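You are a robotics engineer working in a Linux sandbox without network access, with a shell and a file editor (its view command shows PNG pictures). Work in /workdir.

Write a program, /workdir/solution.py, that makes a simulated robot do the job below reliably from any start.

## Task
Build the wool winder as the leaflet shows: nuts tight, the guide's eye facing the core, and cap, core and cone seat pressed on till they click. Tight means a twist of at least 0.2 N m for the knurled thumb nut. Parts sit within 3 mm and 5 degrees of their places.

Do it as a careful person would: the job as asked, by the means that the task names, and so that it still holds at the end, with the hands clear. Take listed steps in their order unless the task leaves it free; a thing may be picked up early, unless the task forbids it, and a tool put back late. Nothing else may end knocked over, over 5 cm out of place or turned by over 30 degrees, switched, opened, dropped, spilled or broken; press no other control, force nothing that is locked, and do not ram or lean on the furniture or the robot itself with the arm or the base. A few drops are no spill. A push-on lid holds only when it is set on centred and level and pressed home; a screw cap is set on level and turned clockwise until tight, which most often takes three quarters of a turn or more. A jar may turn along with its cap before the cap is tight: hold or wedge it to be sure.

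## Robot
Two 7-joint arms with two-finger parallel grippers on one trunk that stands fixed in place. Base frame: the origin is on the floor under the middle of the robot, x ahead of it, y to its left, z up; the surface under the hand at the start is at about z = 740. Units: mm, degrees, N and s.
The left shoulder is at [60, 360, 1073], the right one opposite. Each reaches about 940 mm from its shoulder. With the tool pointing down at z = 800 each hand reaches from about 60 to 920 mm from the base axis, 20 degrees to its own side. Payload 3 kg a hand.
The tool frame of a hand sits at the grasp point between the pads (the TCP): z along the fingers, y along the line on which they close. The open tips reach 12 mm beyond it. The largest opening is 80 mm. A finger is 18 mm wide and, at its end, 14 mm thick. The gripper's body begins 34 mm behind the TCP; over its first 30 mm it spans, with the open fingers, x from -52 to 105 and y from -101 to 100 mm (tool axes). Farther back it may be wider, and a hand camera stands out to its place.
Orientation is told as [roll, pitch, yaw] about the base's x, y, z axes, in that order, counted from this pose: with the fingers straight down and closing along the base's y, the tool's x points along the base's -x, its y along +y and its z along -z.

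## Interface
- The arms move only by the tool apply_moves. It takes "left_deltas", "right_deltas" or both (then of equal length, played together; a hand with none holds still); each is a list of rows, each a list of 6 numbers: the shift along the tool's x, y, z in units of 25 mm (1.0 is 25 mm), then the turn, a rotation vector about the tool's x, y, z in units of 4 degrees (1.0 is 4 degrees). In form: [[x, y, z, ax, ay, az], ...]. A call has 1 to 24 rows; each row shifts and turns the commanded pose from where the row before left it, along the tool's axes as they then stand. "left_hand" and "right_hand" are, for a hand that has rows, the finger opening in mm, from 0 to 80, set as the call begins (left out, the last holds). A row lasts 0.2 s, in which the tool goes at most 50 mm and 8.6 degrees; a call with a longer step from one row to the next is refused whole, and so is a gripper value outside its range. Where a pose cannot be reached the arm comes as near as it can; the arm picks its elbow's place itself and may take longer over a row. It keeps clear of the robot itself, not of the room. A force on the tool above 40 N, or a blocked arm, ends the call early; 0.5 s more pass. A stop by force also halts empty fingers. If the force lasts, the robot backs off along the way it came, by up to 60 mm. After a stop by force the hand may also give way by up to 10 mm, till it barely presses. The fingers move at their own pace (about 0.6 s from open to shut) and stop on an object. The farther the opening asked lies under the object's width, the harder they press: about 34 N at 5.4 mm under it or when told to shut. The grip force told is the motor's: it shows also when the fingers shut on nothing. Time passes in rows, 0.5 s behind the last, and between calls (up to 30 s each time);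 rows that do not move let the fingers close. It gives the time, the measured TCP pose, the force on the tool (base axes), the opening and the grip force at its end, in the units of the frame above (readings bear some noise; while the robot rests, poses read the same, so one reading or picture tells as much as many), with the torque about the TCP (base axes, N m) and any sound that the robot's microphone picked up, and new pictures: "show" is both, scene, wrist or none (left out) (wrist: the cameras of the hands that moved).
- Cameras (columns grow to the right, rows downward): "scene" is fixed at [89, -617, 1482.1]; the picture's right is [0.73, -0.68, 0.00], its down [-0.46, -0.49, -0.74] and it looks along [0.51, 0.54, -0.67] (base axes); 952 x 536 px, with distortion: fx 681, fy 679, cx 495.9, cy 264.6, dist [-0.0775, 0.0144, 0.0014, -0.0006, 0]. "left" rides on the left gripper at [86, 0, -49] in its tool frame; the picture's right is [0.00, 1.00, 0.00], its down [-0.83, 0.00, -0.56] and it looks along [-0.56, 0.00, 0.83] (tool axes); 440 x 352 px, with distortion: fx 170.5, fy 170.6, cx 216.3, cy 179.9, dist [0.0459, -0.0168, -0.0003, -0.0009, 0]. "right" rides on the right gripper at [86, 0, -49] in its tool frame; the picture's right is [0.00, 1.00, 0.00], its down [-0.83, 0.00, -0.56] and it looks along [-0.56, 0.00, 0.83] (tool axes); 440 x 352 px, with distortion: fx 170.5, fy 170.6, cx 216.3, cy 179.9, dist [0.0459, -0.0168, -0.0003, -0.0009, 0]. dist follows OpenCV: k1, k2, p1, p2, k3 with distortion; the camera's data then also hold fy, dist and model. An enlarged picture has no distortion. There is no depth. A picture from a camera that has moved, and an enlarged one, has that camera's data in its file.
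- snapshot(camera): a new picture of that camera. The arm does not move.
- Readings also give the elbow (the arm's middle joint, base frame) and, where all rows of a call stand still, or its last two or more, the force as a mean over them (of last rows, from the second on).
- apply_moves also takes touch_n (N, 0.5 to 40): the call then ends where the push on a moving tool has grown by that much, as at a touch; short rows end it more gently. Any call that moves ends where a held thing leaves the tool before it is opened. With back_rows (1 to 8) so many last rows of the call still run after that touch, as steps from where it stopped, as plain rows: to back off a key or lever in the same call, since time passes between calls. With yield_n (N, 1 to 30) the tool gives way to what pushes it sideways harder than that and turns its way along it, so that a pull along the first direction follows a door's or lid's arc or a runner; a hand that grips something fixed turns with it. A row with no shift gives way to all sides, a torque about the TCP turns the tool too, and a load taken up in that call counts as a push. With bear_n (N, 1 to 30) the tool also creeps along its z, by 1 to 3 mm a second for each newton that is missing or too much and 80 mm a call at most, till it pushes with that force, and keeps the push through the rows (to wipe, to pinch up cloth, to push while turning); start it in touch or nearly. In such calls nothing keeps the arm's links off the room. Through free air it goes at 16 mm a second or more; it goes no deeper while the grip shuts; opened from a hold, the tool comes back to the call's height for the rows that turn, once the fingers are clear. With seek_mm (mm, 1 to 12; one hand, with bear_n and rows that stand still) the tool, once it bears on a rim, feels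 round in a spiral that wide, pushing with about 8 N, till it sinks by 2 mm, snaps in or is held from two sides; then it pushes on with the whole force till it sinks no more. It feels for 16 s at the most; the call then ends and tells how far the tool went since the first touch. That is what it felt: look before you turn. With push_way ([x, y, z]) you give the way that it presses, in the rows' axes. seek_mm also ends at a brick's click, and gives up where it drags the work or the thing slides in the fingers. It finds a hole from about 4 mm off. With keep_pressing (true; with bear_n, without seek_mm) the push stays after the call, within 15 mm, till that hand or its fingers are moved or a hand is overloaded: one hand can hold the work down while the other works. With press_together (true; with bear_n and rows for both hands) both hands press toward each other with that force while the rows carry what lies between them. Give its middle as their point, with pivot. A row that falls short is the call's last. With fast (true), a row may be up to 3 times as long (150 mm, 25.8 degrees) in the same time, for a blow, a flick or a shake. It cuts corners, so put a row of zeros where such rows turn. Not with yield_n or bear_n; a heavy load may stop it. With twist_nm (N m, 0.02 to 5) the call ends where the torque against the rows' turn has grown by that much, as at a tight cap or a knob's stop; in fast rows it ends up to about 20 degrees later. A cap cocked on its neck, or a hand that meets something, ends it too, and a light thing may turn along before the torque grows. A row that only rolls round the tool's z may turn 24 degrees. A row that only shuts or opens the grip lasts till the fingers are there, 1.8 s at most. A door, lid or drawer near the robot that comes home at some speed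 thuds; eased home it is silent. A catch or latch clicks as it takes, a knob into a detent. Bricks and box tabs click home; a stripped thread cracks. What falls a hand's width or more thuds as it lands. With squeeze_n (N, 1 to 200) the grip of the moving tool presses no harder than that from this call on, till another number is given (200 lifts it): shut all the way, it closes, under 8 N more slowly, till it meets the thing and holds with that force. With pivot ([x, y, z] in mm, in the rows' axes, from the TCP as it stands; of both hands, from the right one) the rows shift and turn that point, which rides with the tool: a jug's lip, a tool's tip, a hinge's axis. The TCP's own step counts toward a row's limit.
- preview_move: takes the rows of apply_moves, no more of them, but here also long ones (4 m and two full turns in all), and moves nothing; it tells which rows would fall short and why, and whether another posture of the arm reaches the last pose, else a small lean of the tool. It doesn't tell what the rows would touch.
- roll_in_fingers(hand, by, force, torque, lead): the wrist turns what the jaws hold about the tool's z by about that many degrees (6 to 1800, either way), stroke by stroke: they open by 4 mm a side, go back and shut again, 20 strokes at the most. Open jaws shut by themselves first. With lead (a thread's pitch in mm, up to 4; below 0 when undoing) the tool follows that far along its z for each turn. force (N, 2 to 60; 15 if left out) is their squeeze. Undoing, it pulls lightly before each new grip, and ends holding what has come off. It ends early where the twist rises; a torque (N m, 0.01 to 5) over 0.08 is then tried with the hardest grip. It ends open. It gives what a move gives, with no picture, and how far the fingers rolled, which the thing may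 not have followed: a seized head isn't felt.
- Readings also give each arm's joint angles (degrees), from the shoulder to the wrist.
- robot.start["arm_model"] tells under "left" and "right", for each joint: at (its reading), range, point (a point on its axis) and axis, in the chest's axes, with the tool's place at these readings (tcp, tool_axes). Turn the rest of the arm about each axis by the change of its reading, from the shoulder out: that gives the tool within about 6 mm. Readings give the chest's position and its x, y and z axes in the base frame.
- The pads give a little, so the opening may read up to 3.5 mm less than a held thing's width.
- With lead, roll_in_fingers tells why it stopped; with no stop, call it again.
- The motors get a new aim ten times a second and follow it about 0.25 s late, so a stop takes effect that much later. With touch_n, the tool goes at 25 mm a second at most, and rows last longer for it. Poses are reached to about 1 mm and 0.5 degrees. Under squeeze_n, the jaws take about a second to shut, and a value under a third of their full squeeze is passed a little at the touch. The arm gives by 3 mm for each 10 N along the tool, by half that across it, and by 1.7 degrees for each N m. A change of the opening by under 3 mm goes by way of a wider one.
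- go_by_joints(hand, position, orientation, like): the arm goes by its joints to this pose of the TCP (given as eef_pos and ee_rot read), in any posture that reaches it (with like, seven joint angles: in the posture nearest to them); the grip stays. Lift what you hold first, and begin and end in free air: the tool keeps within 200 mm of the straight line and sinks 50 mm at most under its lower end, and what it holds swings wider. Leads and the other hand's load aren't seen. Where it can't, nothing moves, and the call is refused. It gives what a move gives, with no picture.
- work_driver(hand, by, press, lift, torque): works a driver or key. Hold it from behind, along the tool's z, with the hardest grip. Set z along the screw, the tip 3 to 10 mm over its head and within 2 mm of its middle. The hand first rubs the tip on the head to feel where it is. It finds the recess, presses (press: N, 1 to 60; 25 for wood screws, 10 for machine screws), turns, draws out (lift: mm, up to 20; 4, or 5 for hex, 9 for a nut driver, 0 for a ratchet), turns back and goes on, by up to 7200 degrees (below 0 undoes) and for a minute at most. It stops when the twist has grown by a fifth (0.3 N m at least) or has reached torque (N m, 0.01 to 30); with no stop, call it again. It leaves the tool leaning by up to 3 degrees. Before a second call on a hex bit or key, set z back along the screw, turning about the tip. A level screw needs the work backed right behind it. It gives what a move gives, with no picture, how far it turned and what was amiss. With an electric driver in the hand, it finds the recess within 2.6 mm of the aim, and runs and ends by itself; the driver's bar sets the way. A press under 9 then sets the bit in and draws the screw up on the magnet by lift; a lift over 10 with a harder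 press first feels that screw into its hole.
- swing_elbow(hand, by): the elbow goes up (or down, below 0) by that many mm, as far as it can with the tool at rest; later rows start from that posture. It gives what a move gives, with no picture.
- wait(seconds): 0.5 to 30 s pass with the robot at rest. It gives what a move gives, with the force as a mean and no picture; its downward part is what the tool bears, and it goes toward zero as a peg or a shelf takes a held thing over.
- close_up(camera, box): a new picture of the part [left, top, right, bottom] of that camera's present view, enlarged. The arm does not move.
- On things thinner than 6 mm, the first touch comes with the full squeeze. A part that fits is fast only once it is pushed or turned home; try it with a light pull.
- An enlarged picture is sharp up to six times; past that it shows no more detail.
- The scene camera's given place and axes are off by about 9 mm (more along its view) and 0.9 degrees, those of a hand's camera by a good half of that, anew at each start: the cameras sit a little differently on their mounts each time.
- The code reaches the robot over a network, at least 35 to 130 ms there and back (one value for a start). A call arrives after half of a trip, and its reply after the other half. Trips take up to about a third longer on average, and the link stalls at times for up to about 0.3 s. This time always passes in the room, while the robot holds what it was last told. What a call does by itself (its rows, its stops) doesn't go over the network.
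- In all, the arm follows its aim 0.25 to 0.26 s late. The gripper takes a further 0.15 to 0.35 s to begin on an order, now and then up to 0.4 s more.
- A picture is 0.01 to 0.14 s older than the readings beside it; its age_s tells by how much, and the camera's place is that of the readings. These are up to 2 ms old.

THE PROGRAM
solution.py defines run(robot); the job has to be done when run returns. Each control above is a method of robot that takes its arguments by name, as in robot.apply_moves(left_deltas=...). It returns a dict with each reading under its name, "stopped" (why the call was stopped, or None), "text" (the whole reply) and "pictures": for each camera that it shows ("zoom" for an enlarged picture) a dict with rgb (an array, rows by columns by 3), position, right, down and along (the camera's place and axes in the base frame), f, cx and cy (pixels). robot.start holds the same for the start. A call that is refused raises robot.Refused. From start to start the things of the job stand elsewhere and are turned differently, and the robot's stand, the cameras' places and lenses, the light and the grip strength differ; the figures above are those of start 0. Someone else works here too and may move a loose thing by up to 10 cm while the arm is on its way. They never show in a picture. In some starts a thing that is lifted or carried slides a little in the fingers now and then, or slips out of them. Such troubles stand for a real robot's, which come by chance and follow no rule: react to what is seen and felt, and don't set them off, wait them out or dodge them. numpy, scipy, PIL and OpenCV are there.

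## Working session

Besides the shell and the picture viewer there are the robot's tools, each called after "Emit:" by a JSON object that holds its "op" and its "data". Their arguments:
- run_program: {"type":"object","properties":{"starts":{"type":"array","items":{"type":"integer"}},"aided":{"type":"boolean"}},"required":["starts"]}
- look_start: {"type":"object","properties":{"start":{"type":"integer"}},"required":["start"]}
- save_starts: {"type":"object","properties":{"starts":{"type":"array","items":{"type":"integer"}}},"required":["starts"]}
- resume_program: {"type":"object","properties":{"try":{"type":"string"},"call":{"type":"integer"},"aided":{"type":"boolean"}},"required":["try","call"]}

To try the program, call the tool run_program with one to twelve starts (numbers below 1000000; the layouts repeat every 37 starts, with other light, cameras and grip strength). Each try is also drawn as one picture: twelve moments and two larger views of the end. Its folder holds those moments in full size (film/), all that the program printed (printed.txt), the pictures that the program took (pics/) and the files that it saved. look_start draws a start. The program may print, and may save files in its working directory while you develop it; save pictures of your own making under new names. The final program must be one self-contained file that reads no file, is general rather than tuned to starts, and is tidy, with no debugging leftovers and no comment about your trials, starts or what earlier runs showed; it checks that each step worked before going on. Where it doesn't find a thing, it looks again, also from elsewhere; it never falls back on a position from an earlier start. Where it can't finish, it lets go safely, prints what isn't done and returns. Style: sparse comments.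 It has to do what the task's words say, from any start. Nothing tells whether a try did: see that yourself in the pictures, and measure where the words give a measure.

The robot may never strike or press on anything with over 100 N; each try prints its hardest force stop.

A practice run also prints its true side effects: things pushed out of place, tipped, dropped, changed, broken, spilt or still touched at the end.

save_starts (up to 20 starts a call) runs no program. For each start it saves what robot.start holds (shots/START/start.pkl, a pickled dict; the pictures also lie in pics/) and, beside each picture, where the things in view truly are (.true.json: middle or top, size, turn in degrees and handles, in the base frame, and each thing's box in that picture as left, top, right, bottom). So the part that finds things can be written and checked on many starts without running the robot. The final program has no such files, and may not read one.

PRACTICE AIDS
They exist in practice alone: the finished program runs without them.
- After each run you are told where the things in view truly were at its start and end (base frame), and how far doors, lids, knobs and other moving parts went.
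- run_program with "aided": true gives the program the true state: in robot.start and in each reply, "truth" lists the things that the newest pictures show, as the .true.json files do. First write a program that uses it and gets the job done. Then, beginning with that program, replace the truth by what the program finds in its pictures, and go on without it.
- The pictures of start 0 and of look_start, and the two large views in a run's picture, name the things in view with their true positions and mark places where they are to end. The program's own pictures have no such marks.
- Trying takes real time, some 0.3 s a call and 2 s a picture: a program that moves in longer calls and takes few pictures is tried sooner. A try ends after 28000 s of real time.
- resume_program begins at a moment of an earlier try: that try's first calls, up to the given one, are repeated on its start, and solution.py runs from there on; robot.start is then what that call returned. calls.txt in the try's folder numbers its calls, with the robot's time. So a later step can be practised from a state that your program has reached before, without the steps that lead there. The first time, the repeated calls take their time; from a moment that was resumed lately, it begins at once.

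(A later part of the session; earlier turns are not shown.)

```bash
cd /workdir/dev; wc -l m_*.py; cat m_world.py
```

```text
   228 m_arm.py
   243 m_geo.py
   781 m_job.py
   196 m_models.py
   279 m_vision.py
   633 m_world.py
  2360 total


# ---------------------------------------------------------------- the table

class Thing:
    def __init__(self, kind, pose):
        self.kind, self.pose, self.seat, self.taken_from = kind, pose, None, None
        self.scores, self.blob, self.views, self.hinders = {kind: 0.0}, None, [], None

    @property
    def centre(self):
        return self.pose(self.kind.middle)

    @property
    def corners(self):
        return self.pose(self.kind.corners)

    def overlaps(self, other):
        inner = other.pose(0.7 * (other.kind.cloud[::7] - other.kind.middle) + other.kind.middle)
        return self.kind.shape.distance(self.pose.inv(inner)).min() < 0

    def accounts_for(self, other):
        colour = other.kind.colours[0]
        return (self.overlaps(other) and (colour == 'plain' or not self.seat)
                or colour in self.kind.colours + self.kind.trim
                and other.blob.view.silhouette(self.kind.shape, self.pose)[other.blob.mask].mean() > 0.6)


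class Grid:
    CORNER, EXTENT = np.array([100.0, -950.0]), np.array([1200.0, 1900.0])

    def __init__(self, cell):
        self.cell, self.size = cell, (self.EXTENT / cell).astype(int)

    def cells(self, points):
        index = np.clip(((points[..., :2] - self.CORNER) / self.cell + 0.5).astype(int), 0, self.size - 1)
        return index[..., 0], index[..., 1]

    def spots(self, index):
        return self.CORNER + np.asarray(index) * self.cell


class Terrain(Grid):
    """The height of whatever stands on each spot of the table, widened a little and a lot."""

    def __init__(self, things):
        super().__init__(1.5)
        heights = np.full(self.size, TABLE, np.float32)
        for thing in things:
            points = thing.pose(thing.kind.cloud)
            np.maximum.at(heights, self.cells(points), points[:, 2].astype(np.float32))
        self.near = cv2.dilate(heights, disc_of(2))
        self.wide = cv2.dilate(self.near, disc_of(8))

    def broad(self):
        """The heights without pins and other thin things."""
        return cv2.morphologyEx(cv2.morphologyEx(self.near, cv2.MORPH_CLOSE, disc_of(2)), cv2.MORPH_OPEN, disc_of(6))

    def room(self, points, level=TABLE):
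        """How far these points are from whatever stands higher than a level."""
        free = (self.near < level + 1).view(np.uint8)
        return cv2.distanceTransform(free, cv2.DIST_L2, 3)[self.cells(points)] * self.cell

    def gap(self, points, wide=False):
        return (points[..., 2] - (self.wide if wide else self.near)[self.cells(points)]).min(-1)


class Plan(Grid):
    """Pictures laid together on a level plane."""

    def __init__(self, views, height, mask_of):
        super().__init__(3.5)
        points = at_height(self.spots(np.indices(self.size).reshape(2, -1).T), TABLE + height)
        total, count = np.zeros((2, *self.size), np.float32)
        for view in views:
            pixels = view.project(points).reshape(*self.size, 2).astype(np.float32)
            shown = ~view.silhouette(*view.hand)
            total += cv2.remap((mask_of(view) & shown).astype(np.float32), pixels, None, cv2.INTER_LINEAR)
            count += cv2.remap(shown.astype(np.float32), pixels, None, cv2.INTER_LINEAR)
        self.share = total / np.maximum(count, 0.01)

    def outline(self):
        solid = cv2.morphologyEx((self.share > 0.4).astype(np.uint8), cv2.MORPH_OPEN, disc_of(3))
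        contour = max(cv2.findContours(solid, cv2.RETR_EXTERNAL, cv2.CHAIN_APPROX_SIMPLE)[0], key=cv2.contourArea)
        return self.spots(cv2.convexHull(contour)[:, 0, ::-1])

    def match(self, inner, outer, yaws):
        """The pose on the table at which one rectangle is filled best, and a wider one around it least."""
        half, best = int(np.linalg.norm(outer, axis=1).max() / self.cell) + 1, []
        spots = (np.indices((2 * half + 1,) * 2).transpose(1, 2, 0) - half) * self.cell
        for yaw in yaws:
            local = spots @ rot_z(yaw)[:2, :2]
            body, rim = (((local > box[0]) & (local < box[2])).all(-1) for box in (inner, outer))
            rim &= ~body
            score = cv2.filter2D(self.share, -1, body / body.sum() - rim / rim.sum())
            best.append((score.max(), yaw, self.spots(np.unravel_index(score.argmax(), score.shape))))
        score, yaw, spot = max(best, key=by_first)
        return Pose([*spot, TABLE], rot_z(yaw)) if score > 0.45 else None


def find_plate(views, kind, outline, top, mask_of, lift=0.0):
    """The two poses, end for end, of a flat oblong thing."""
    middle = np.r_[outline.mean(0), -lift]
    inner = outline - middle[:2]
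    pose = Plan(views, top + lift, mask_of).match(inner, inner + 12 * np.sign(inner), range(0, 180, 5))
    if pose is None:
        raise Trouble(f'the {kind.name} is not in sight')
    return [pose @ Pose(R=rot_z(a)) @ Pose(-middle) for a in (0, 180)]


def best_views(views, kind, pose, count=4):
    corners, middle = pose(kind.corners[::3]), pose(kind.middle)
    merits = [(view.shows(corners) and view.sees(corners), view.scale(middle), view) for view in views]
    return [view for share, scale, view in sorted(merits, key=lambda m: -m[0] ** 3 * m[1]) if share > 0.3][:count]


def settle(views, kind, pose, radius=8.0, reaches=(3, 1.6, 0.9, 0.6)):
    """Fits a thing that rests on a level surface; gives how well it fits, and the pose."""
    views = best_views(views, kind, pose)
    if not views:
        return 0.0, pose
    upright = angle_between(pose.axis, UP) < 3
    if upright and kind.round:
        poses = spins(kind, pose, 2.0)
    else:
        poses = [pose.turned(UP * a, pose(kind.middle)) for a in np.arange(-4, 5) * 50 / max(kind.radius, 25)]
    lean = 0.01 if upright else 2.0
    pose = refine(views, kind, snap(views[0], kind, poses, radius), (3, 3, 0.15, lean, lean, 3), reaches=reaches)
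    return support(views, kind, pose), pose


def meeting_point(views, pixels):
    """The point nearest to the rays through these pixels."""
    across = [np.eye(3) - np.outer(d, d) for d in (unit(view.rays(at)) for view, at in zip(views, pixels))]
    return np.linalg.solve(sum(across), sum(A @ view.pose.p for A, view in zip(across, views)))


def fill_with_cover(signs, pose):
    """Moves the cover's face over the pixels that speak for it (1) and off those that speak against it (-1)."""
    outline = at_height(COVER_OUTLINE, 3) - COVER.middle
    face, wider = patch(*outline[[0, 1, 3, 2]], 8), outline + np.sign(outline) * [5, 5, 0]
    rim = np.vstack([np.linspace(a, b, int(norm(b - a) / 6)) for a, b in zip(wider, np.roll(wider, 1, 0))])
    centre, random = pose(COVER.middle), np.random.default_rng(0)
    mean, spread = np.zeros(6), np.diag([15, 15, 20, 22, 10, 8]) ** 2
    for _ in range(16):
        x = random.multivariate_normal(mean, spread, 400)
        R = pose.R @ Rotation.from_rotvec(x[:, 3:], degrees=True).as_matrix()
        points, score = np.r_[face, rim] @ R.transpose(0, 2, 1) + centre + x[:, None, :3], 0
        for view, sign in signs.items():
            seen = cv2.remap(sign, np.float32(view.project(points)), None, cv2.INTER_LINEAR)
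            score += seen[:, :len(face)].mean(1) - 0.6 * np.maximum(seen[:, len(face):], 0).mean(1)
        best = x[score.argsort()[-50:]]
        mean, spread = best.mean(0), 0.3 * spread + 0.7 * np.cov(best.T)
    return pose.turned(pose.R @ mean[3:], centre).shifted(mean[:3])


def fit_cover(views, pose):
    """The better of the cover's two fits, end for end; only its small hole tells them apart."""
    ends = [refine(views, COVER, end, (4, 4, 4, 5, 5, 5), reaches=WIDE)
            for end in (pose, pose.turned(pose.axis * 180, pose(COVER.middle)))]
    return max(((support(views, COVER, end), end) for end in ends), key=by_first)


def orientations(kind):
    count = 160 if kind.round else 90
    z = 1 - (2 * np.arange(count) + 1) / count
    a = np.arange(count) * np.pi * (3 - np.sqrt(5))
    axes = np.r_[[UP], np.c_[np.sqrt(1 - z * z) * np.cos(a), np.sqrt(1 - z * z) * np.sin(a), z], [-UP]]
    turns = [0] if kind.round else range(0, kind.period, 24)
    return [swing(UP, axis) @ rot_z(t) for axis in axes if axis[2] > -0.1 or not kind.flips for t in turns]


def fit_freely(blobs, kind):
    """Fits a thing that may lie in any way to its patches in pictures from different sides."""
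    eyes, views = [blob.view for blob in blobs], list(dict.fromkeys(blob.view for blob in blobs))
    centre = meeting_point(eyes, [blob.centre for blob in blobs])

    def sunk(pose):
        return max(TABLE - 1.5 - pose(kind.corners)[:, 2].min(), 0)

    def overlap(pose):
        return np.mean([blob.overlap(kind, pose) for blob in blobs]) - sunk(pose) / 100

    def centred(pose):
        shown = [blob.shown(kind, pose) for blob in blobs]
        if all(mask.any() for mask in shown):
            pose = pose.shifted(centre - meeting_point(eyes, [centre_of(mask) for mask in shown]))
        return overlap(pose), pose

    def best(turns, count):
        poses = [Pose(centre - R @ kind.mass, R) for R in turns]
        for keep in (8, 3, 1):
            poses = [pose for _, pose in sorted(map(centred, poses), key=by_first)[-keep * count:]]
        return poses

    def climbed(pose):
        top = overlap(pose)
        for step, way in itertools.product((4, 3, 3, 2, 1.5, 1), np.r_[np.eye(6), -np.eye(6)]):
            trial = pose.turned(2 * step * pose.R @ way[3:], pose(kind.mass)).shifted(step * way[:3])
            top, pose = max((top, pose), (overlap(trial), trial), key=by_first)
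        return pose

    def fitted(pose):
        pose = snap(views[0], kind, spins(kind, pose, 3.0) if kind.round else [pose], 4.0, views[0].pose.R.T[:2])
        pose = refine(views, kind, pose, (4, 4, 4, 10, 10, 10), reaches=WIDE)
        fit = support(views, kind, pose) - sunk(pose) / 10
        return fit + 0.7 * overlap(pose), fit, pose

    starts = best(orientations(kind), 6) + best([rot_z(a) @ R for R in kind.rests for a in range(0, 360, 12)
                                                 if not (a and kind.round and abs(R[2, 2]) > 0.99)], 4)
    starts += best([R for R in kind.rests if kind.round and abs(R[2, 2]) > 0.99], 2)
    found = max(map(fitted, starts), key=by_first)
    if found[1] < 0.6 * kind.clarity:
        found = max(found, *(fitted(climbed(pose)) for pose in starts), key=by_first)
    for _ in range(2 * (kind is GUIDE)):
        pose = found[2]
        twins = [pose.turned(pose.R[:, 0] * a, pose(GUIDE.mass)) @ Pose(R=rot_z(b)) for a in (0, 180) for b in (0, 90)]
        found = max(found, *map(fitted, twins), *(fitted(climbed(twin)) for twin in twins), key=by_first)
    return found[1:]


class World:
    """The two arms and what they have seen."""

    def __init__(self, robot):
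        self.robot, self.arms = robot, [Arm(robot, 'left'), Arm(robot, 'right')]
        self.things, self.base, self.table, self.rack, self.surveyed = [], None, None, None, False
        self.misses = []

    def other(self, arm):
        return self.arms[arm is self.arms[0]]

    def parts(self, kind=None):
        return [thing for thing in self.things if thing.kind in ([kind] if kind else PARTS)]

    def terrain(self, *without):
        held = [arm.load for arm in self.arms]
        return Terrain([thing for thing in self.things if thing not in held and thing not in without])

    def tops(self):
        """What a part may come to lie on."""
        return self.terrain(*self.parts(LEAFLET), *self.parts(WALL))

    # moving

    def route(self, arm, goal, opening):
        """A path over and around the things on the table; a load is kept low."""
        terrain, cloud = self.terrain(), hand_cloud(max(opening, arm.width))
        if arm.load:
            cloud = np.r_[cloud, arm.grip(arm.load.kind.cloud)]
        line, R = stacked(arm.glide(arm.aim, goal))
        span = (line[-1] - line[0]) * [1, 1, 0]
        t, near = np.linspace(0, 1, len(line)), norm(span) < 25 and len(line) < 12
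        clouds, options = (cloud if near else thinned(cloud, 11)) @ R.transpose(0, 2, 1), []
        clouds = np.concatenate([clouds, arm.wrist(line, R) - line[:, None]], 1)
        for bow, skew in [(0, 1)] + list(itertools.product((-0.4, -0.2, 0.2, 0.4), (0.6, 1, 1.7))) * (norm(span) > 70):
            p = line + np.outer(np.sin(np.pi * t ** skew) * bow, np.cross(span, UP))
            z = p[:, 2] - terrain.gap(clouds + p[:, None], not near) + (3 if near else 14 if arm.load else 22)
            if not arm.load or near:
                z = np.maximum(z, np.maximum(p[:, 2], TABLE + 145 * (norm(span) > 70)))
            z = np.r_[line[0, 2], ndimage.maximum_filter1d(z, 1 if near else 7), line[-1, 2]]
            p[:, 2] = np.minimum(np.maximum.accumulate(z), np.maximum.accumulate(z[::-1])[::-1])[1:-1]
            length = np.linalg.norm(np.diff(p, axis=0), axis=1).sum()
            beyond = np.isinf(arm.strain(p, R)).sum() + (p[:, 0] < 260).sum()
            options.append((length * (1 + (p[:, 2].mean() - TABLE) / 60) + 300 * abs(bow) + 2000 * beyond, p))
        p = min(options, key=by_first)[1]
        if p[:, 2].max() > TABLE + 480:
            raise Trouble('there is no clear way')
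        path = [Pose(*pose) for pose in zip(p, R)]
        return path[:1] * int(p[0, 2] > line[0, 2] + 4) + path + path[-1:] * int(p[-1, 2] > line[-1, 2] + 4) + [goal]

    def travel(self, arm, goal, opening=None, alone=True):
        if alone:
            self.park(self.other(arm))
        path = self.route(arm, goal, arm.width if opening is None else opening)
        if not arm.go(path, opening, mm=32 if arm.load else 48):
            raise Blocked(f'the {arm.side} arm did not get through')

    def park(self, arm):
        if norm(arm.pose.p - arm.park.p) > 40:
            self.travel(arm, arm.park, alone=False)
            if arm.wound and not arm.load:
                note('unwind', arm.side, arm.joints)
                arm.unwind()

    def vantage(self, arms, centre, distance, seen_from=(), pitches=(0, 20, -18), facing=None, thing=None):
        """An arm and a pose for it whose camera sees a point, from a new side."""
        terrain, cloud, options = self.terrain(), thinned(hand_cloud(80), 11), []
        for arm, yaw, pitch, far in itertools.product(arms, range(0, 360, 20), pitches, (1, 1.35, 1.8)):
            R = pointing_down(centre, yaw, pitch).R
            sight = R @ LENS.axis
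            tool = Pose(centre - sight * distance * far - R @ LENS.p, R)
            cost = arm.strain(tool.p, R) + 4 * (far - 1) + 0.3 * (pitch != pitches[0]) + arm.effort(tool)
            if np.isfinite(cost) and terrain.gap(np.r_[tool(cloud), arm.wrist(tool.p, R)], True) > 10:
                cost += sum(max(55 - angle_between(sight, centre - view.pose.p), 0) / 5 for view in seen_from)
                cost += 0 if facing is None else abs(wrap(yaw - facing)) / 12
< truncated lines 306-396 >
...gs = [self.base, Thing(LEAFLET, leaflet), Thing(WALL, leaflet)]

    def find_holders(self, views):
        """The cover on its stand and the guide in its rack."""
        ends = find_plate(views, RACK, rectangle(-30, 30, -20, 147), 7, lambda view: view.mask('wood', 'yellow'))
        self.rack = Thing(RACK, max((settle(views, RACK, pose) for pose in ends), key=by_first)[1])
        guides = [self.rack.pose @ Pose([0, 0, 8], rot_z(a)) for a in (0, 90)]
        guide = Thing(GUIDE, max(guides, key=lambda pose: support(views, GUIDE, pose)))
        ends = find_plate(views, COVER, COVER_OUTLINE, 6, lambda view: view.mask('plain') & ~self.covered(view)[0], 14.0)
        cover = max((settle(views, COVER, pose) for pose in ends), key=by_first)[1]
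        self.things += [self.rack, guide, Thing(STAND, cover.raised(-14)), Thing(COVER, cover)]

    def find_cover(self, views, effort):
        """Looks for the cover, which may lie on other things and lean."""
        signs, fits = {}, []
        for view in views:
            (known, outside), (_, tone, bluish) = self.covered(view), view.sorted
            white = view.mask('plain') & (tone > 0.8) & ~bluish & ~outside
            signs[view] = np.float32(np.where(white, 1 - 0.6 * known, -1) * ~view.silhouette(*view.hand))
        for lift in (0, 25, 50):
            with contextlib.suppress(Trouble):
                start = find_plate(views, COVER, COVER_OUTLINE, 6, lambda view: signs[view] > 0, lift)[0]
                near = best_views(self.shade(views, Thing(COVER, start)), COVER, start)
                pose = fill_with_cover({view: signs[view] for view in near}, start) if near else start
                fits.append((*fit_cover(near, pose), near))
        fit, pose, near = max(fits, key=lambda entry: entry[0], default=(0, None, None))
        note('cover', [round(float(f[0]), 2) for f in fits], pose and pose(COVER.middle), pose and pose.axis)
        if fit > 0.55 - 0.04 * effort:
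            self.things.append(Thing(COVER, pose))
            self.things[-1].views = near

    def covered(self, view, *without):
        """The pixels that known things account for, and those off the table."""
        known = view.silhouette(*view.hand)
        for thing in self.things:
            kind = thing.kind
            if kind.colours and thing not in without and view.shows(thing.corners, -150):
                grow = disc_of(1 + min(view.scale(thing.centre), 8) * (6 if kind is LEAFLET else 1.5))
                parts = [(FITTINGS, ['plain'])] * (kind is BASE) + [(kind.shape, kind.colours + kind.trim)]
                for shape, colours in parts:
                    grown = cv2.dilate(view.silhouette(shape, thing.pose).view(np.uint8), grow)
                    known |= grown.view(bool) & (view.mask(*colours) | view.sorted[2] & view.mask('plain') & (kind is BASE))
        top = np.zeros((240, 380), np.uint8)
        grid = Grid(5.0)
        cv2.fillConvexPoly(top, np.array(grid.cells(self.table)).T[:, ::-1].astype(np.int32), 1)
        spots = view.on_level(np.indices(view.size[::-1]).transpose(1, 2, 0)[..., ::-1], TABLE)
        return known, cv2.erode(top, disc_of(1))[grid.cells(spots)] == 0

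    def blobs(self, view, kind, known, outside, whole=False):
        mask, tone = view.mask(*kind.colours, *kind.trim * whole) & ~known & ~outside, view.sorted[1]
        mask &= (tone > 0.7 * kind.tone[0]) & (tone < 1.25 * kind.tone[1])
        scale = view.scale(view.on_level(view.size / 2, TABLE))
        solid = cv2.morphologyEx(mask.view(np.uint8), cv2.MORPH_OPEN, disc_of(max(1, 0.6 * scale)))
        solid = cv2.morphologyEx(solid, cv2.MORPH_CLOSE, disc_of(2.5 * scale))
        telling = ~known & ~outside & ~view.mask(*kind.trim * (not whole))
        for contour in cv2.findContours(solid, cv2.RETR_EXTERNAL, cv2.CHAIN_APPROX_SIMPLE)[0]:
            area = cv2.contourArea(contour) / view.scale(view.on_level(contour[:, 0].mean(0), TABLE + 15)) ** 2
            if 0.12 * kind.areas[0] < area < 1.8 * kind.areas[1]:
                yield Blob(view, cv2.drawContours(np.zeros_like(solid), [contour], 0, 1, -1).view(bool), telling)

    def level(self, point, margin=0.0):
        for thing, outline, height in ((self.base, BASE_OUTLINE, PLATE), (self.rack, RACK.corners[:4, :2], 7)):
            q = thing.pose.inv(point)[:2]
            if ((q > outline[0] - margin) & (q < outline[2] + margin)).all():
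                return TABLE + height
        return TABLE

    def lies_plainly(self, thing):
        """Whether a thing's height and lean go without saying."""
        low = thing.corners[:, 2].min() < TABLE + 2 and self.level(thing.centre, thing.kind.radius + 5) == TABLE
        return bool(thing.seat) or abs(thing.pose.axis[2]) > 0.998 and (low and thing.kind.round
                                                                        or thing.kind in (COVER, GUIDE))

    def levels(self, blob, terrain):
        """The heights on which a patch's part may lie: the plain one, then those of things close behind it."""
        levels = [self.level(blob.view.on_level(blob.centre, TABLE + 20))]
        ray = np.array([blob.view.on_level(blob.centre, TABLE + z) for z in range(20, 130, 3)])
        tops = terrain.broad[terrain.cells(ray)]
        for top in np.sort(tops[abs(ray[:, 2] - tops - 20) < 20]):
            levels += [top] * int(top > levels[-1] + 8)
        return levels

    @staticmethod
    def guesses(blob, kind, tumbled, level):
        """The ways for a part of this kind to make a patch, with how well they cover it."""
        options = []
        for R in kind.rests if tumbled or kind is CRANK else kind.rests[:1]:
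            yaws = [0] if kind.round and abs(R[2, 2]) > 0.99 else range(0, 360, 24)
            poses = [blob.place(kind, Pose(R=rot_z(yaw)) @ kind.resting(R, level)) for yaw in yaws]
            options.append(max(((blob.overlap(kind, pose), pose) for pose in poses), key=by_first))
        options = options[:1] + sorted(options[1:], key=by_first)[-3:]
        top = max(options, key=by_first)[0]
        return [(overlap, pose, blob, kind) for overlap, pose in options if overlap > 0.75 * top]

    def sightings(self, views, kinds, tumbled):
        """Parts of these kinds that the views may show, the likeliest first."""
        terrain, guesses, found = self.tops(), [], []
        for view in views:
            known, outside = self.covered(view)
            for kind in kinds:
                for blob in self.blobs(view, kind, known, outside):
                    for level in self.levels(blob, terrain)[:3 if tumbled else 1]:
                        guesses += self.guesses(blob, kind, tumbled, level)
        tried = []
        for overlap, pose, blob, kind in sorted(guesses, key=lambda guess: -guess[0] * guess[2].view.shows(
                guess[1](guess[3].corners))):
            thing = Thing(kind, pose)
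            if overlap < 0.25 or any(other.kind is kind and norm(other.centre - thing.centre) < 7
                                     and angle_between(other.pose.axis, pose.axis) < 25 for other in tried):
                continue
            tried.append(Thing(kind, pose))
            near = best_views(self.shade(views, thing), kind, pose)
            if near and (kind.trim or overlap > 0.85
                         or support(near[:1], kind, snap(near[0], kind, [pose], 5.0)) > 0.15):
                fit, thing.pose = settle(near, kind, pose, 6.0, (1.6, 0.9))
                thing.scores[kind] = (fit + blob.overlap(kind, thing.pose) / 2) * blob.fits_tone(kind)
                thing.blob = blob
                found.append(thing)
        return sorted(found, key=lambda thing: -thing.scores[thing.kind] + 0.05 * (thing.pose.axis[2] < 0.9))

    def identify(self, views, tumbled=True, effort=0):
        """Adds the missing parts that the views show; look-alikes keep a score for each kind."""
        if self.lacks(COVER):
            self.find_cover(views, effort)
        unclear = []
        for coloured in (True, False):
            kinds = [kind for kind in PARTS
                     if (kind.colours[0] != 'plain') == coloured and kind is not COVER and self.lacks(kind)]
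            new = []
            for thing in self.sightings(views, kinds, tumbled) if kinds else ():
                kind, score = thing.kind, thing.scores[thing.kind]
                clash = [other for other in self.parts()
                         if norm(other.centre - thing.centre) < 130 and other.accounts_for(thing)]
                if not clash and score > (0.3 if coloured else 0.5) - 0.03 * effort and self.lacks(kind):
                    new.append(thing)
                    self.things.append(thing)
                    thing.scores = {**dict.fromkeys(alikes(kind), 0.0), kind: score}
                for other in clash:
                    if other in new and kind in other.scores:
                        other.scores[kind] = max(other.scores[kind], score)
            unclear += [thing for thing in new if thing.kind is CRANK and not self.study(thing)]
        self.things = [thing for thing in self.things if thing not in unclear]

    def lacks(self, kind):
        return sum(len(self.parts(other)) - other.count for other in alikes(kind)) < 0

    def survey(self, attempt=0):
        views = self.overview(attempt)
        self.find_base(views)
        self.find_leaflet(views)
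        views = [view for arm in self.arms for view in self.calibrate(arm, views, self.base.pose)]
        self.find_leaflet(views)
        self.base.pose = self.arms[0].base
        self.find_holders(views)
        self.identify(views, tumbled=False)
        self.surveyed = True
        return views

    def search(self, kind, near, effort):
        """Looks for a missing part: where it was last, then all over the table."""
        views = []
        for distance in (230, 330) if near is not None and not effort else ():
            views.append(self.visit(np.r_[near[:2], TABLE], distance, 0.62 * distance, seen_from=views,
                                    pitches=(20, 0, -18)))
            self.identify(views)
            if not self.lacks(kind):
                return
        self.identify(self.overview(effort + 1), effort=effort)
        for u in (-30, 60, 150) if effort % 2 and not kind.period and kind.colours == ['plain'] else ():
            if self.lacks(kind):
                self.comb(kind, self.base.pose([u, -25, 35]))

    def comb(self, kind, centre):
        """Looks by edges alone for a part on the winder, where its colour may not set it off."""
        terrain, views, options = self.tops(), [], []
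        for _ in range(2):
            views.append(self.visit(centre, 200, 85, seen_from=views))
        tile = np.indices((30, 30)).reshape(2, -1).T - 15
        turns = [rot_z(a) @ R for R in kind.rests for a in range(0, 360, 10) if not (a and abs(R[2, 2]) > 0.99)]
        for offset in itertools.product((-30, 0, 30), (-45, -15, 15, 45)):
            spots = centre + at_height(tile + offset, 0) @ self.base.pose.R.T
            spots[:, 2] = terrain.broad[terrain.cells(spots)]
            middle = np.median(spots, 0)
            for pose in (kind.resting(R, 0) for R in turns):
                pose = pose.shifted(middle - pose(kind.middle) * [1, 1, 0])
                scores = sum(Edges(view, kind.shape, pose).support(spots - middle) for view in views)
                options.append((scores.max(), pose.shifted(spots[scores.argmax()] - middle)))
        fits = []
        for _, pose in sorted(options, key=by_first)[-25:]:
            thing = Thing(kind, pose)
            if not any(other.overlaps(thing) for other in self.parts() + [self.base]):
                pose = refine(self.shade(views, thing), kind, pose, (1, 1, 1, 2, 2, 5))
                fits.append((min(support([view], kind, pose) for view in views), pose))
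        fit, pose = max(fits, key=by_first, default=(0, None))
        note('comb', kind.name, fit, pose and pose(kind.middle), pose and pose.axis)
        if fit > 0.4 * kind.clarity:
            self.things.append(Thing(kind, pose))
            self.things[-1].views = views

    def examine(self, view, thing):
        """Checks in a close picture what a thing is and where it lies."""
        views, fits = self.shade([view] + thing.views, thing), []
        if thing.views and thing.kind is COVER:
            fits.append((*fit_cover(views[:2], thing.pose), COVER))
        elif thing.views:
            pose = refine(views, thing.kind, thing.pose, (1, 1, 1, 2, 2, 2))
            fits.append((support([view], thing.kind, pose), pose, thing.kind))
        else:
            for kind in alikes(thing.kind) if len(thing.scores) > 1 else [thing.kind]:
                pose = thing.pose.raised((thing.kind.height - kind.height) * min(thing.pose.axis[2], 0))
                fits.append((*settle(views, kind, pose, 10.0), kind))
        fit, pose, kind = max(fits, key=lambda entry: entry[0] / entry[2].clarity)
        note('examine', thing.kind.name, [(k.name, round(float(f), 2)) for f, _, k in fits], pose.p - thing.pose.p)
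        if fit < 0.38 * kind.clarity or norm((pose.p - thing.pose.p)[:2]) > 5 and kind.round:
            return False
        thing.kind, thing.pose, thing.scores = kind, pose, {kind: 2.0}
        return True

    def patches(self, view, thing):
        """The patch that a thing makes in a picture, without and with its trim."""
        found, kind = [], thing.kind
        for whole in {False, kind is CRANK}:
            blobs = [(norm(blob.centre - view.project(thing.centre)) / view.scale(thing.centre), blob)
                     for blob in self.blobs(view, kind, *self.covered(view, thing), whole)]
            found += [blob for off, blob in sorted(blobs, key=by_first)[:1] if off < kind.radius + 15]
        return found

    def study(self, thing):
        """Works out from several sides how a thing lies."""
        views, last, fits = [], [], [(0.0, None, None, None)]
        kinds = alikes(thing.kind) if thing.scores[thing.kind] < 2 else [thing.kind]
        while thing.kind is not COVER and len(views) < 4 and max(fits, key=by_first)[0] < 0.52:
            views.append(self.visit(thing.centre, 130 + thing.kind.radius, thing.kind.radius + 30, seen_from=views))
            blobs = self.patches(self.shade(views, thing)[-1], thing)
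            for kind in kinds if blobs and last else ():
                fit, pose = fit_freely(last + blobs, kind)
                fits.append((fit / kind.clarity, pose, kind, [last[0].view, views[-1]]))
            last = blobs or last
        fit, pose, kind, views = max(fits, key=by_first)
        note('study', [(k.name, round(float(f), 2)) for f, _, k, _ in fits[1:]], pose and pose(kind.middle), pose and pose.axis)
        if fit < 0.42:
            return False
        if not kind.period:
            pose = pose @ Pose(R=rot_z(heading(pose.R[2])))
        thing.kind, thing.pose, thing.scores, thing.views = kind, pose, {kind: 2.0}, views
        return True
```

```bash
cd /workdir/dev; sed -n 300,400p m_world.py
```

```text
                else:
                    cost += 4 * (terrain.gap(centre - np.outer(np.arange(40, distance, 3), sight)) < 0)
                options.append((cost, arm, tool))
        if not options:
            raise Trouble('no camera can get there')
        return min(options, key=by_first)[1:]

    def visit(self, centre, distance, radius, arms=None, **options):
        arm, tool = self.vantage(arms or [arm for arm in self.arms if not arm.load], centre, distance, **options)
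        self.travel(arm, tool, 80)
        return arm.look(centre[None], radius)

    # looking

    def blockers(self, thing, eye, without=()):
        """The shapes and poses of the things that may hide a thing from an eye."""
        others = [other for other in self.things if other.kind.colours and other is not thing and other not in without]
        centres, radii = np.array([other.centre for other in others]), [other.kind.radius for other in others]
        ray = thing.centre + np.outer(np.linspace(0, 1, 25), eye - thing.centre)
        near = np.linalg.norm(ray[:, None] - centres, axis=2).min(0) - radii < thing.kind.radius
        return [(other.kind.shape, other.pose) for other in itertools.compress(others, near)]

    def shade(self, views, thing, without=()):
        for view in views:
            view.blockers = [view.hand] + self.blockers(thing, view.pose.p, without)
        return views

    def openness(self, thing, eye):
        """The share of a thing's edges that no other thing hides from an eye."""
        points = thing.pose(thing.kind.shape.edges(thing.pose.inv(eye))[0][::4])
        hidden = [shape.hides(pose.inv(points), pose.inv(eye)) for shape, pose in self.blockers(thing, eye)]
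        return 1 - np.any(hidden, 0).mean()

    def overview(self, attempt):
        """Pictures of the whole table, from other places at each attempt."""
        views, shift = [], ((0, 0), (70, -70), (-50, 60), (130, 20), (0, -140))[attempt % 5]
        for arm in self.arms:
            pictures = []
            for x, z, pitch, lefts in ((500, 1130, 24, (10, 218)), (600, 1080, 0, (20, 200))):
                tool = pointing_down([0, 0, 0], 0, pitch)
                tool = tool.shifted([x + shift[0], (290 + shift[1]) * arm.sign, z] - tool(LENS.p))
                self.travel(arm, tool, 80, alone=False)
                pictures += [arm.picture((left, 60, left + 220, 236)) for left in lefts]
            if arm.base is None:
                arm.camera.balance(pictures)
            self.park(arm)
            views += pictures
        return views

    def calibrate(self, arm, views, base):
        """Fits the place of the hand's camera, and the base's, to pictures of the base from several sides."""
        outline = base(at_height(BASE_OUTLINE, PLATE))
        views = [view for view in views if view.camera is arm.camera]
        for u, yaw in ((20, 60), (60, -20), (120, -100), (50, -170)):
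            centre = base([90 + arm.sign * (u - 90), -20, PLATE])
            views.append(self.visit(centre, 235, 135, [arm], pitches=(8, 0, 20), facing=arm.sign * yaw))
        used = [view for view in views if view.shows(np.r_[outline, [base.p]]) > 0.3]

        def fit(views, shape, reaches, x=None):
            def place(x):
                arm.camera.mount = x[:7]
                for view in views:
                    view.update()
                return base.turned(x[10:]).shifted(x[7:10])

            x = adjust(views, shape, place, (8, 8, 8, 1, 1, 1, 0.3, 20, 20, 0.2, 0.02, 0.02, 3), reaches, x)
            return x, place(x)

        bare = [view.showing(view.mask('table')) for view in used]
        x, _ = fit(bare, Shape().outline(BASE_OUTLINE, PLATE / 2, 60), (24, 16, 10, 6, 4))
        _, arm.base = fit(used, BASE.shape, (5, 3.5, 2.5, 1.6, 1.1, 0.8, 0.6), x)
        for view in views:
            view.update()
        if support(used, BASE, arm.base) < 0.45:
            raise Trouble(f'the {arm.side} camera does not make out the base')
        return views

    def find_base(self, views):
        ends = find_plate(views, BASE, BASE_OUTLINE, PLATE, lambda view: view.mask('blue'))
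        blue, label = Plan(views, PLATE, lambda view: view.mask('blue')), patch(*at_height(LABEL, 0)[[0, 1, 3, 2]], 3)
        self.base = Thing(BASE, min(ends, key=lambda pose: blue.share[blue.cells(pose(label))].mean()))

    def find_leaflet(self, views):
        self.table = Plan(views, 0, lambda view: view.mask('table')).outline()
        leaflet = Plan(views, 0, lambda view: ~view.mask('table')).match(
            rectangle(-210, 210, 0, 25), rectangle(-235, 235, -18, 10), np.arange(-111, -68, 3))
        if leaflet is None:
            raise Trouble('the leaflet is not in sight')
        self.things = [self.base, Thing(LEAFLET, leaflet), Thing(WALL, leaflet)]

    def find_holders(self, views):
        """The cover on its stand and the guide in its rack."""
        ends = find_plate(views, RACK, rectangle(-30, 30, -20, 147), 7, lambda view: view.mask('wood', 'yellow'))
        self.rack = Thing(RACK, max((settle(views, RACK, pose) for pose in ends), key=by_first)[1])
        guides = [self.rack.pose @ Pose([0, 0, 8], rot_z(a)) for a in (0, 90)]
        guide = Thing(GUIDE, max(guides, key=lambda pose: support(views, GUIDE, pose)))
        ends = find_plate(views, COVER, COVER_OUTLINE, 6, lambda view: view.mask('plain') & ~self.covered(view)[0], 14.0)
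        cover = max((settle(views, COVER, pose) for pose in ends), key=by_first)[1]
        self.things += [self.rack, guide, Thing(STAND, cover.raised(-14)), Thing(COVER, cover)]

    def find_cover(self, views, effort):
```

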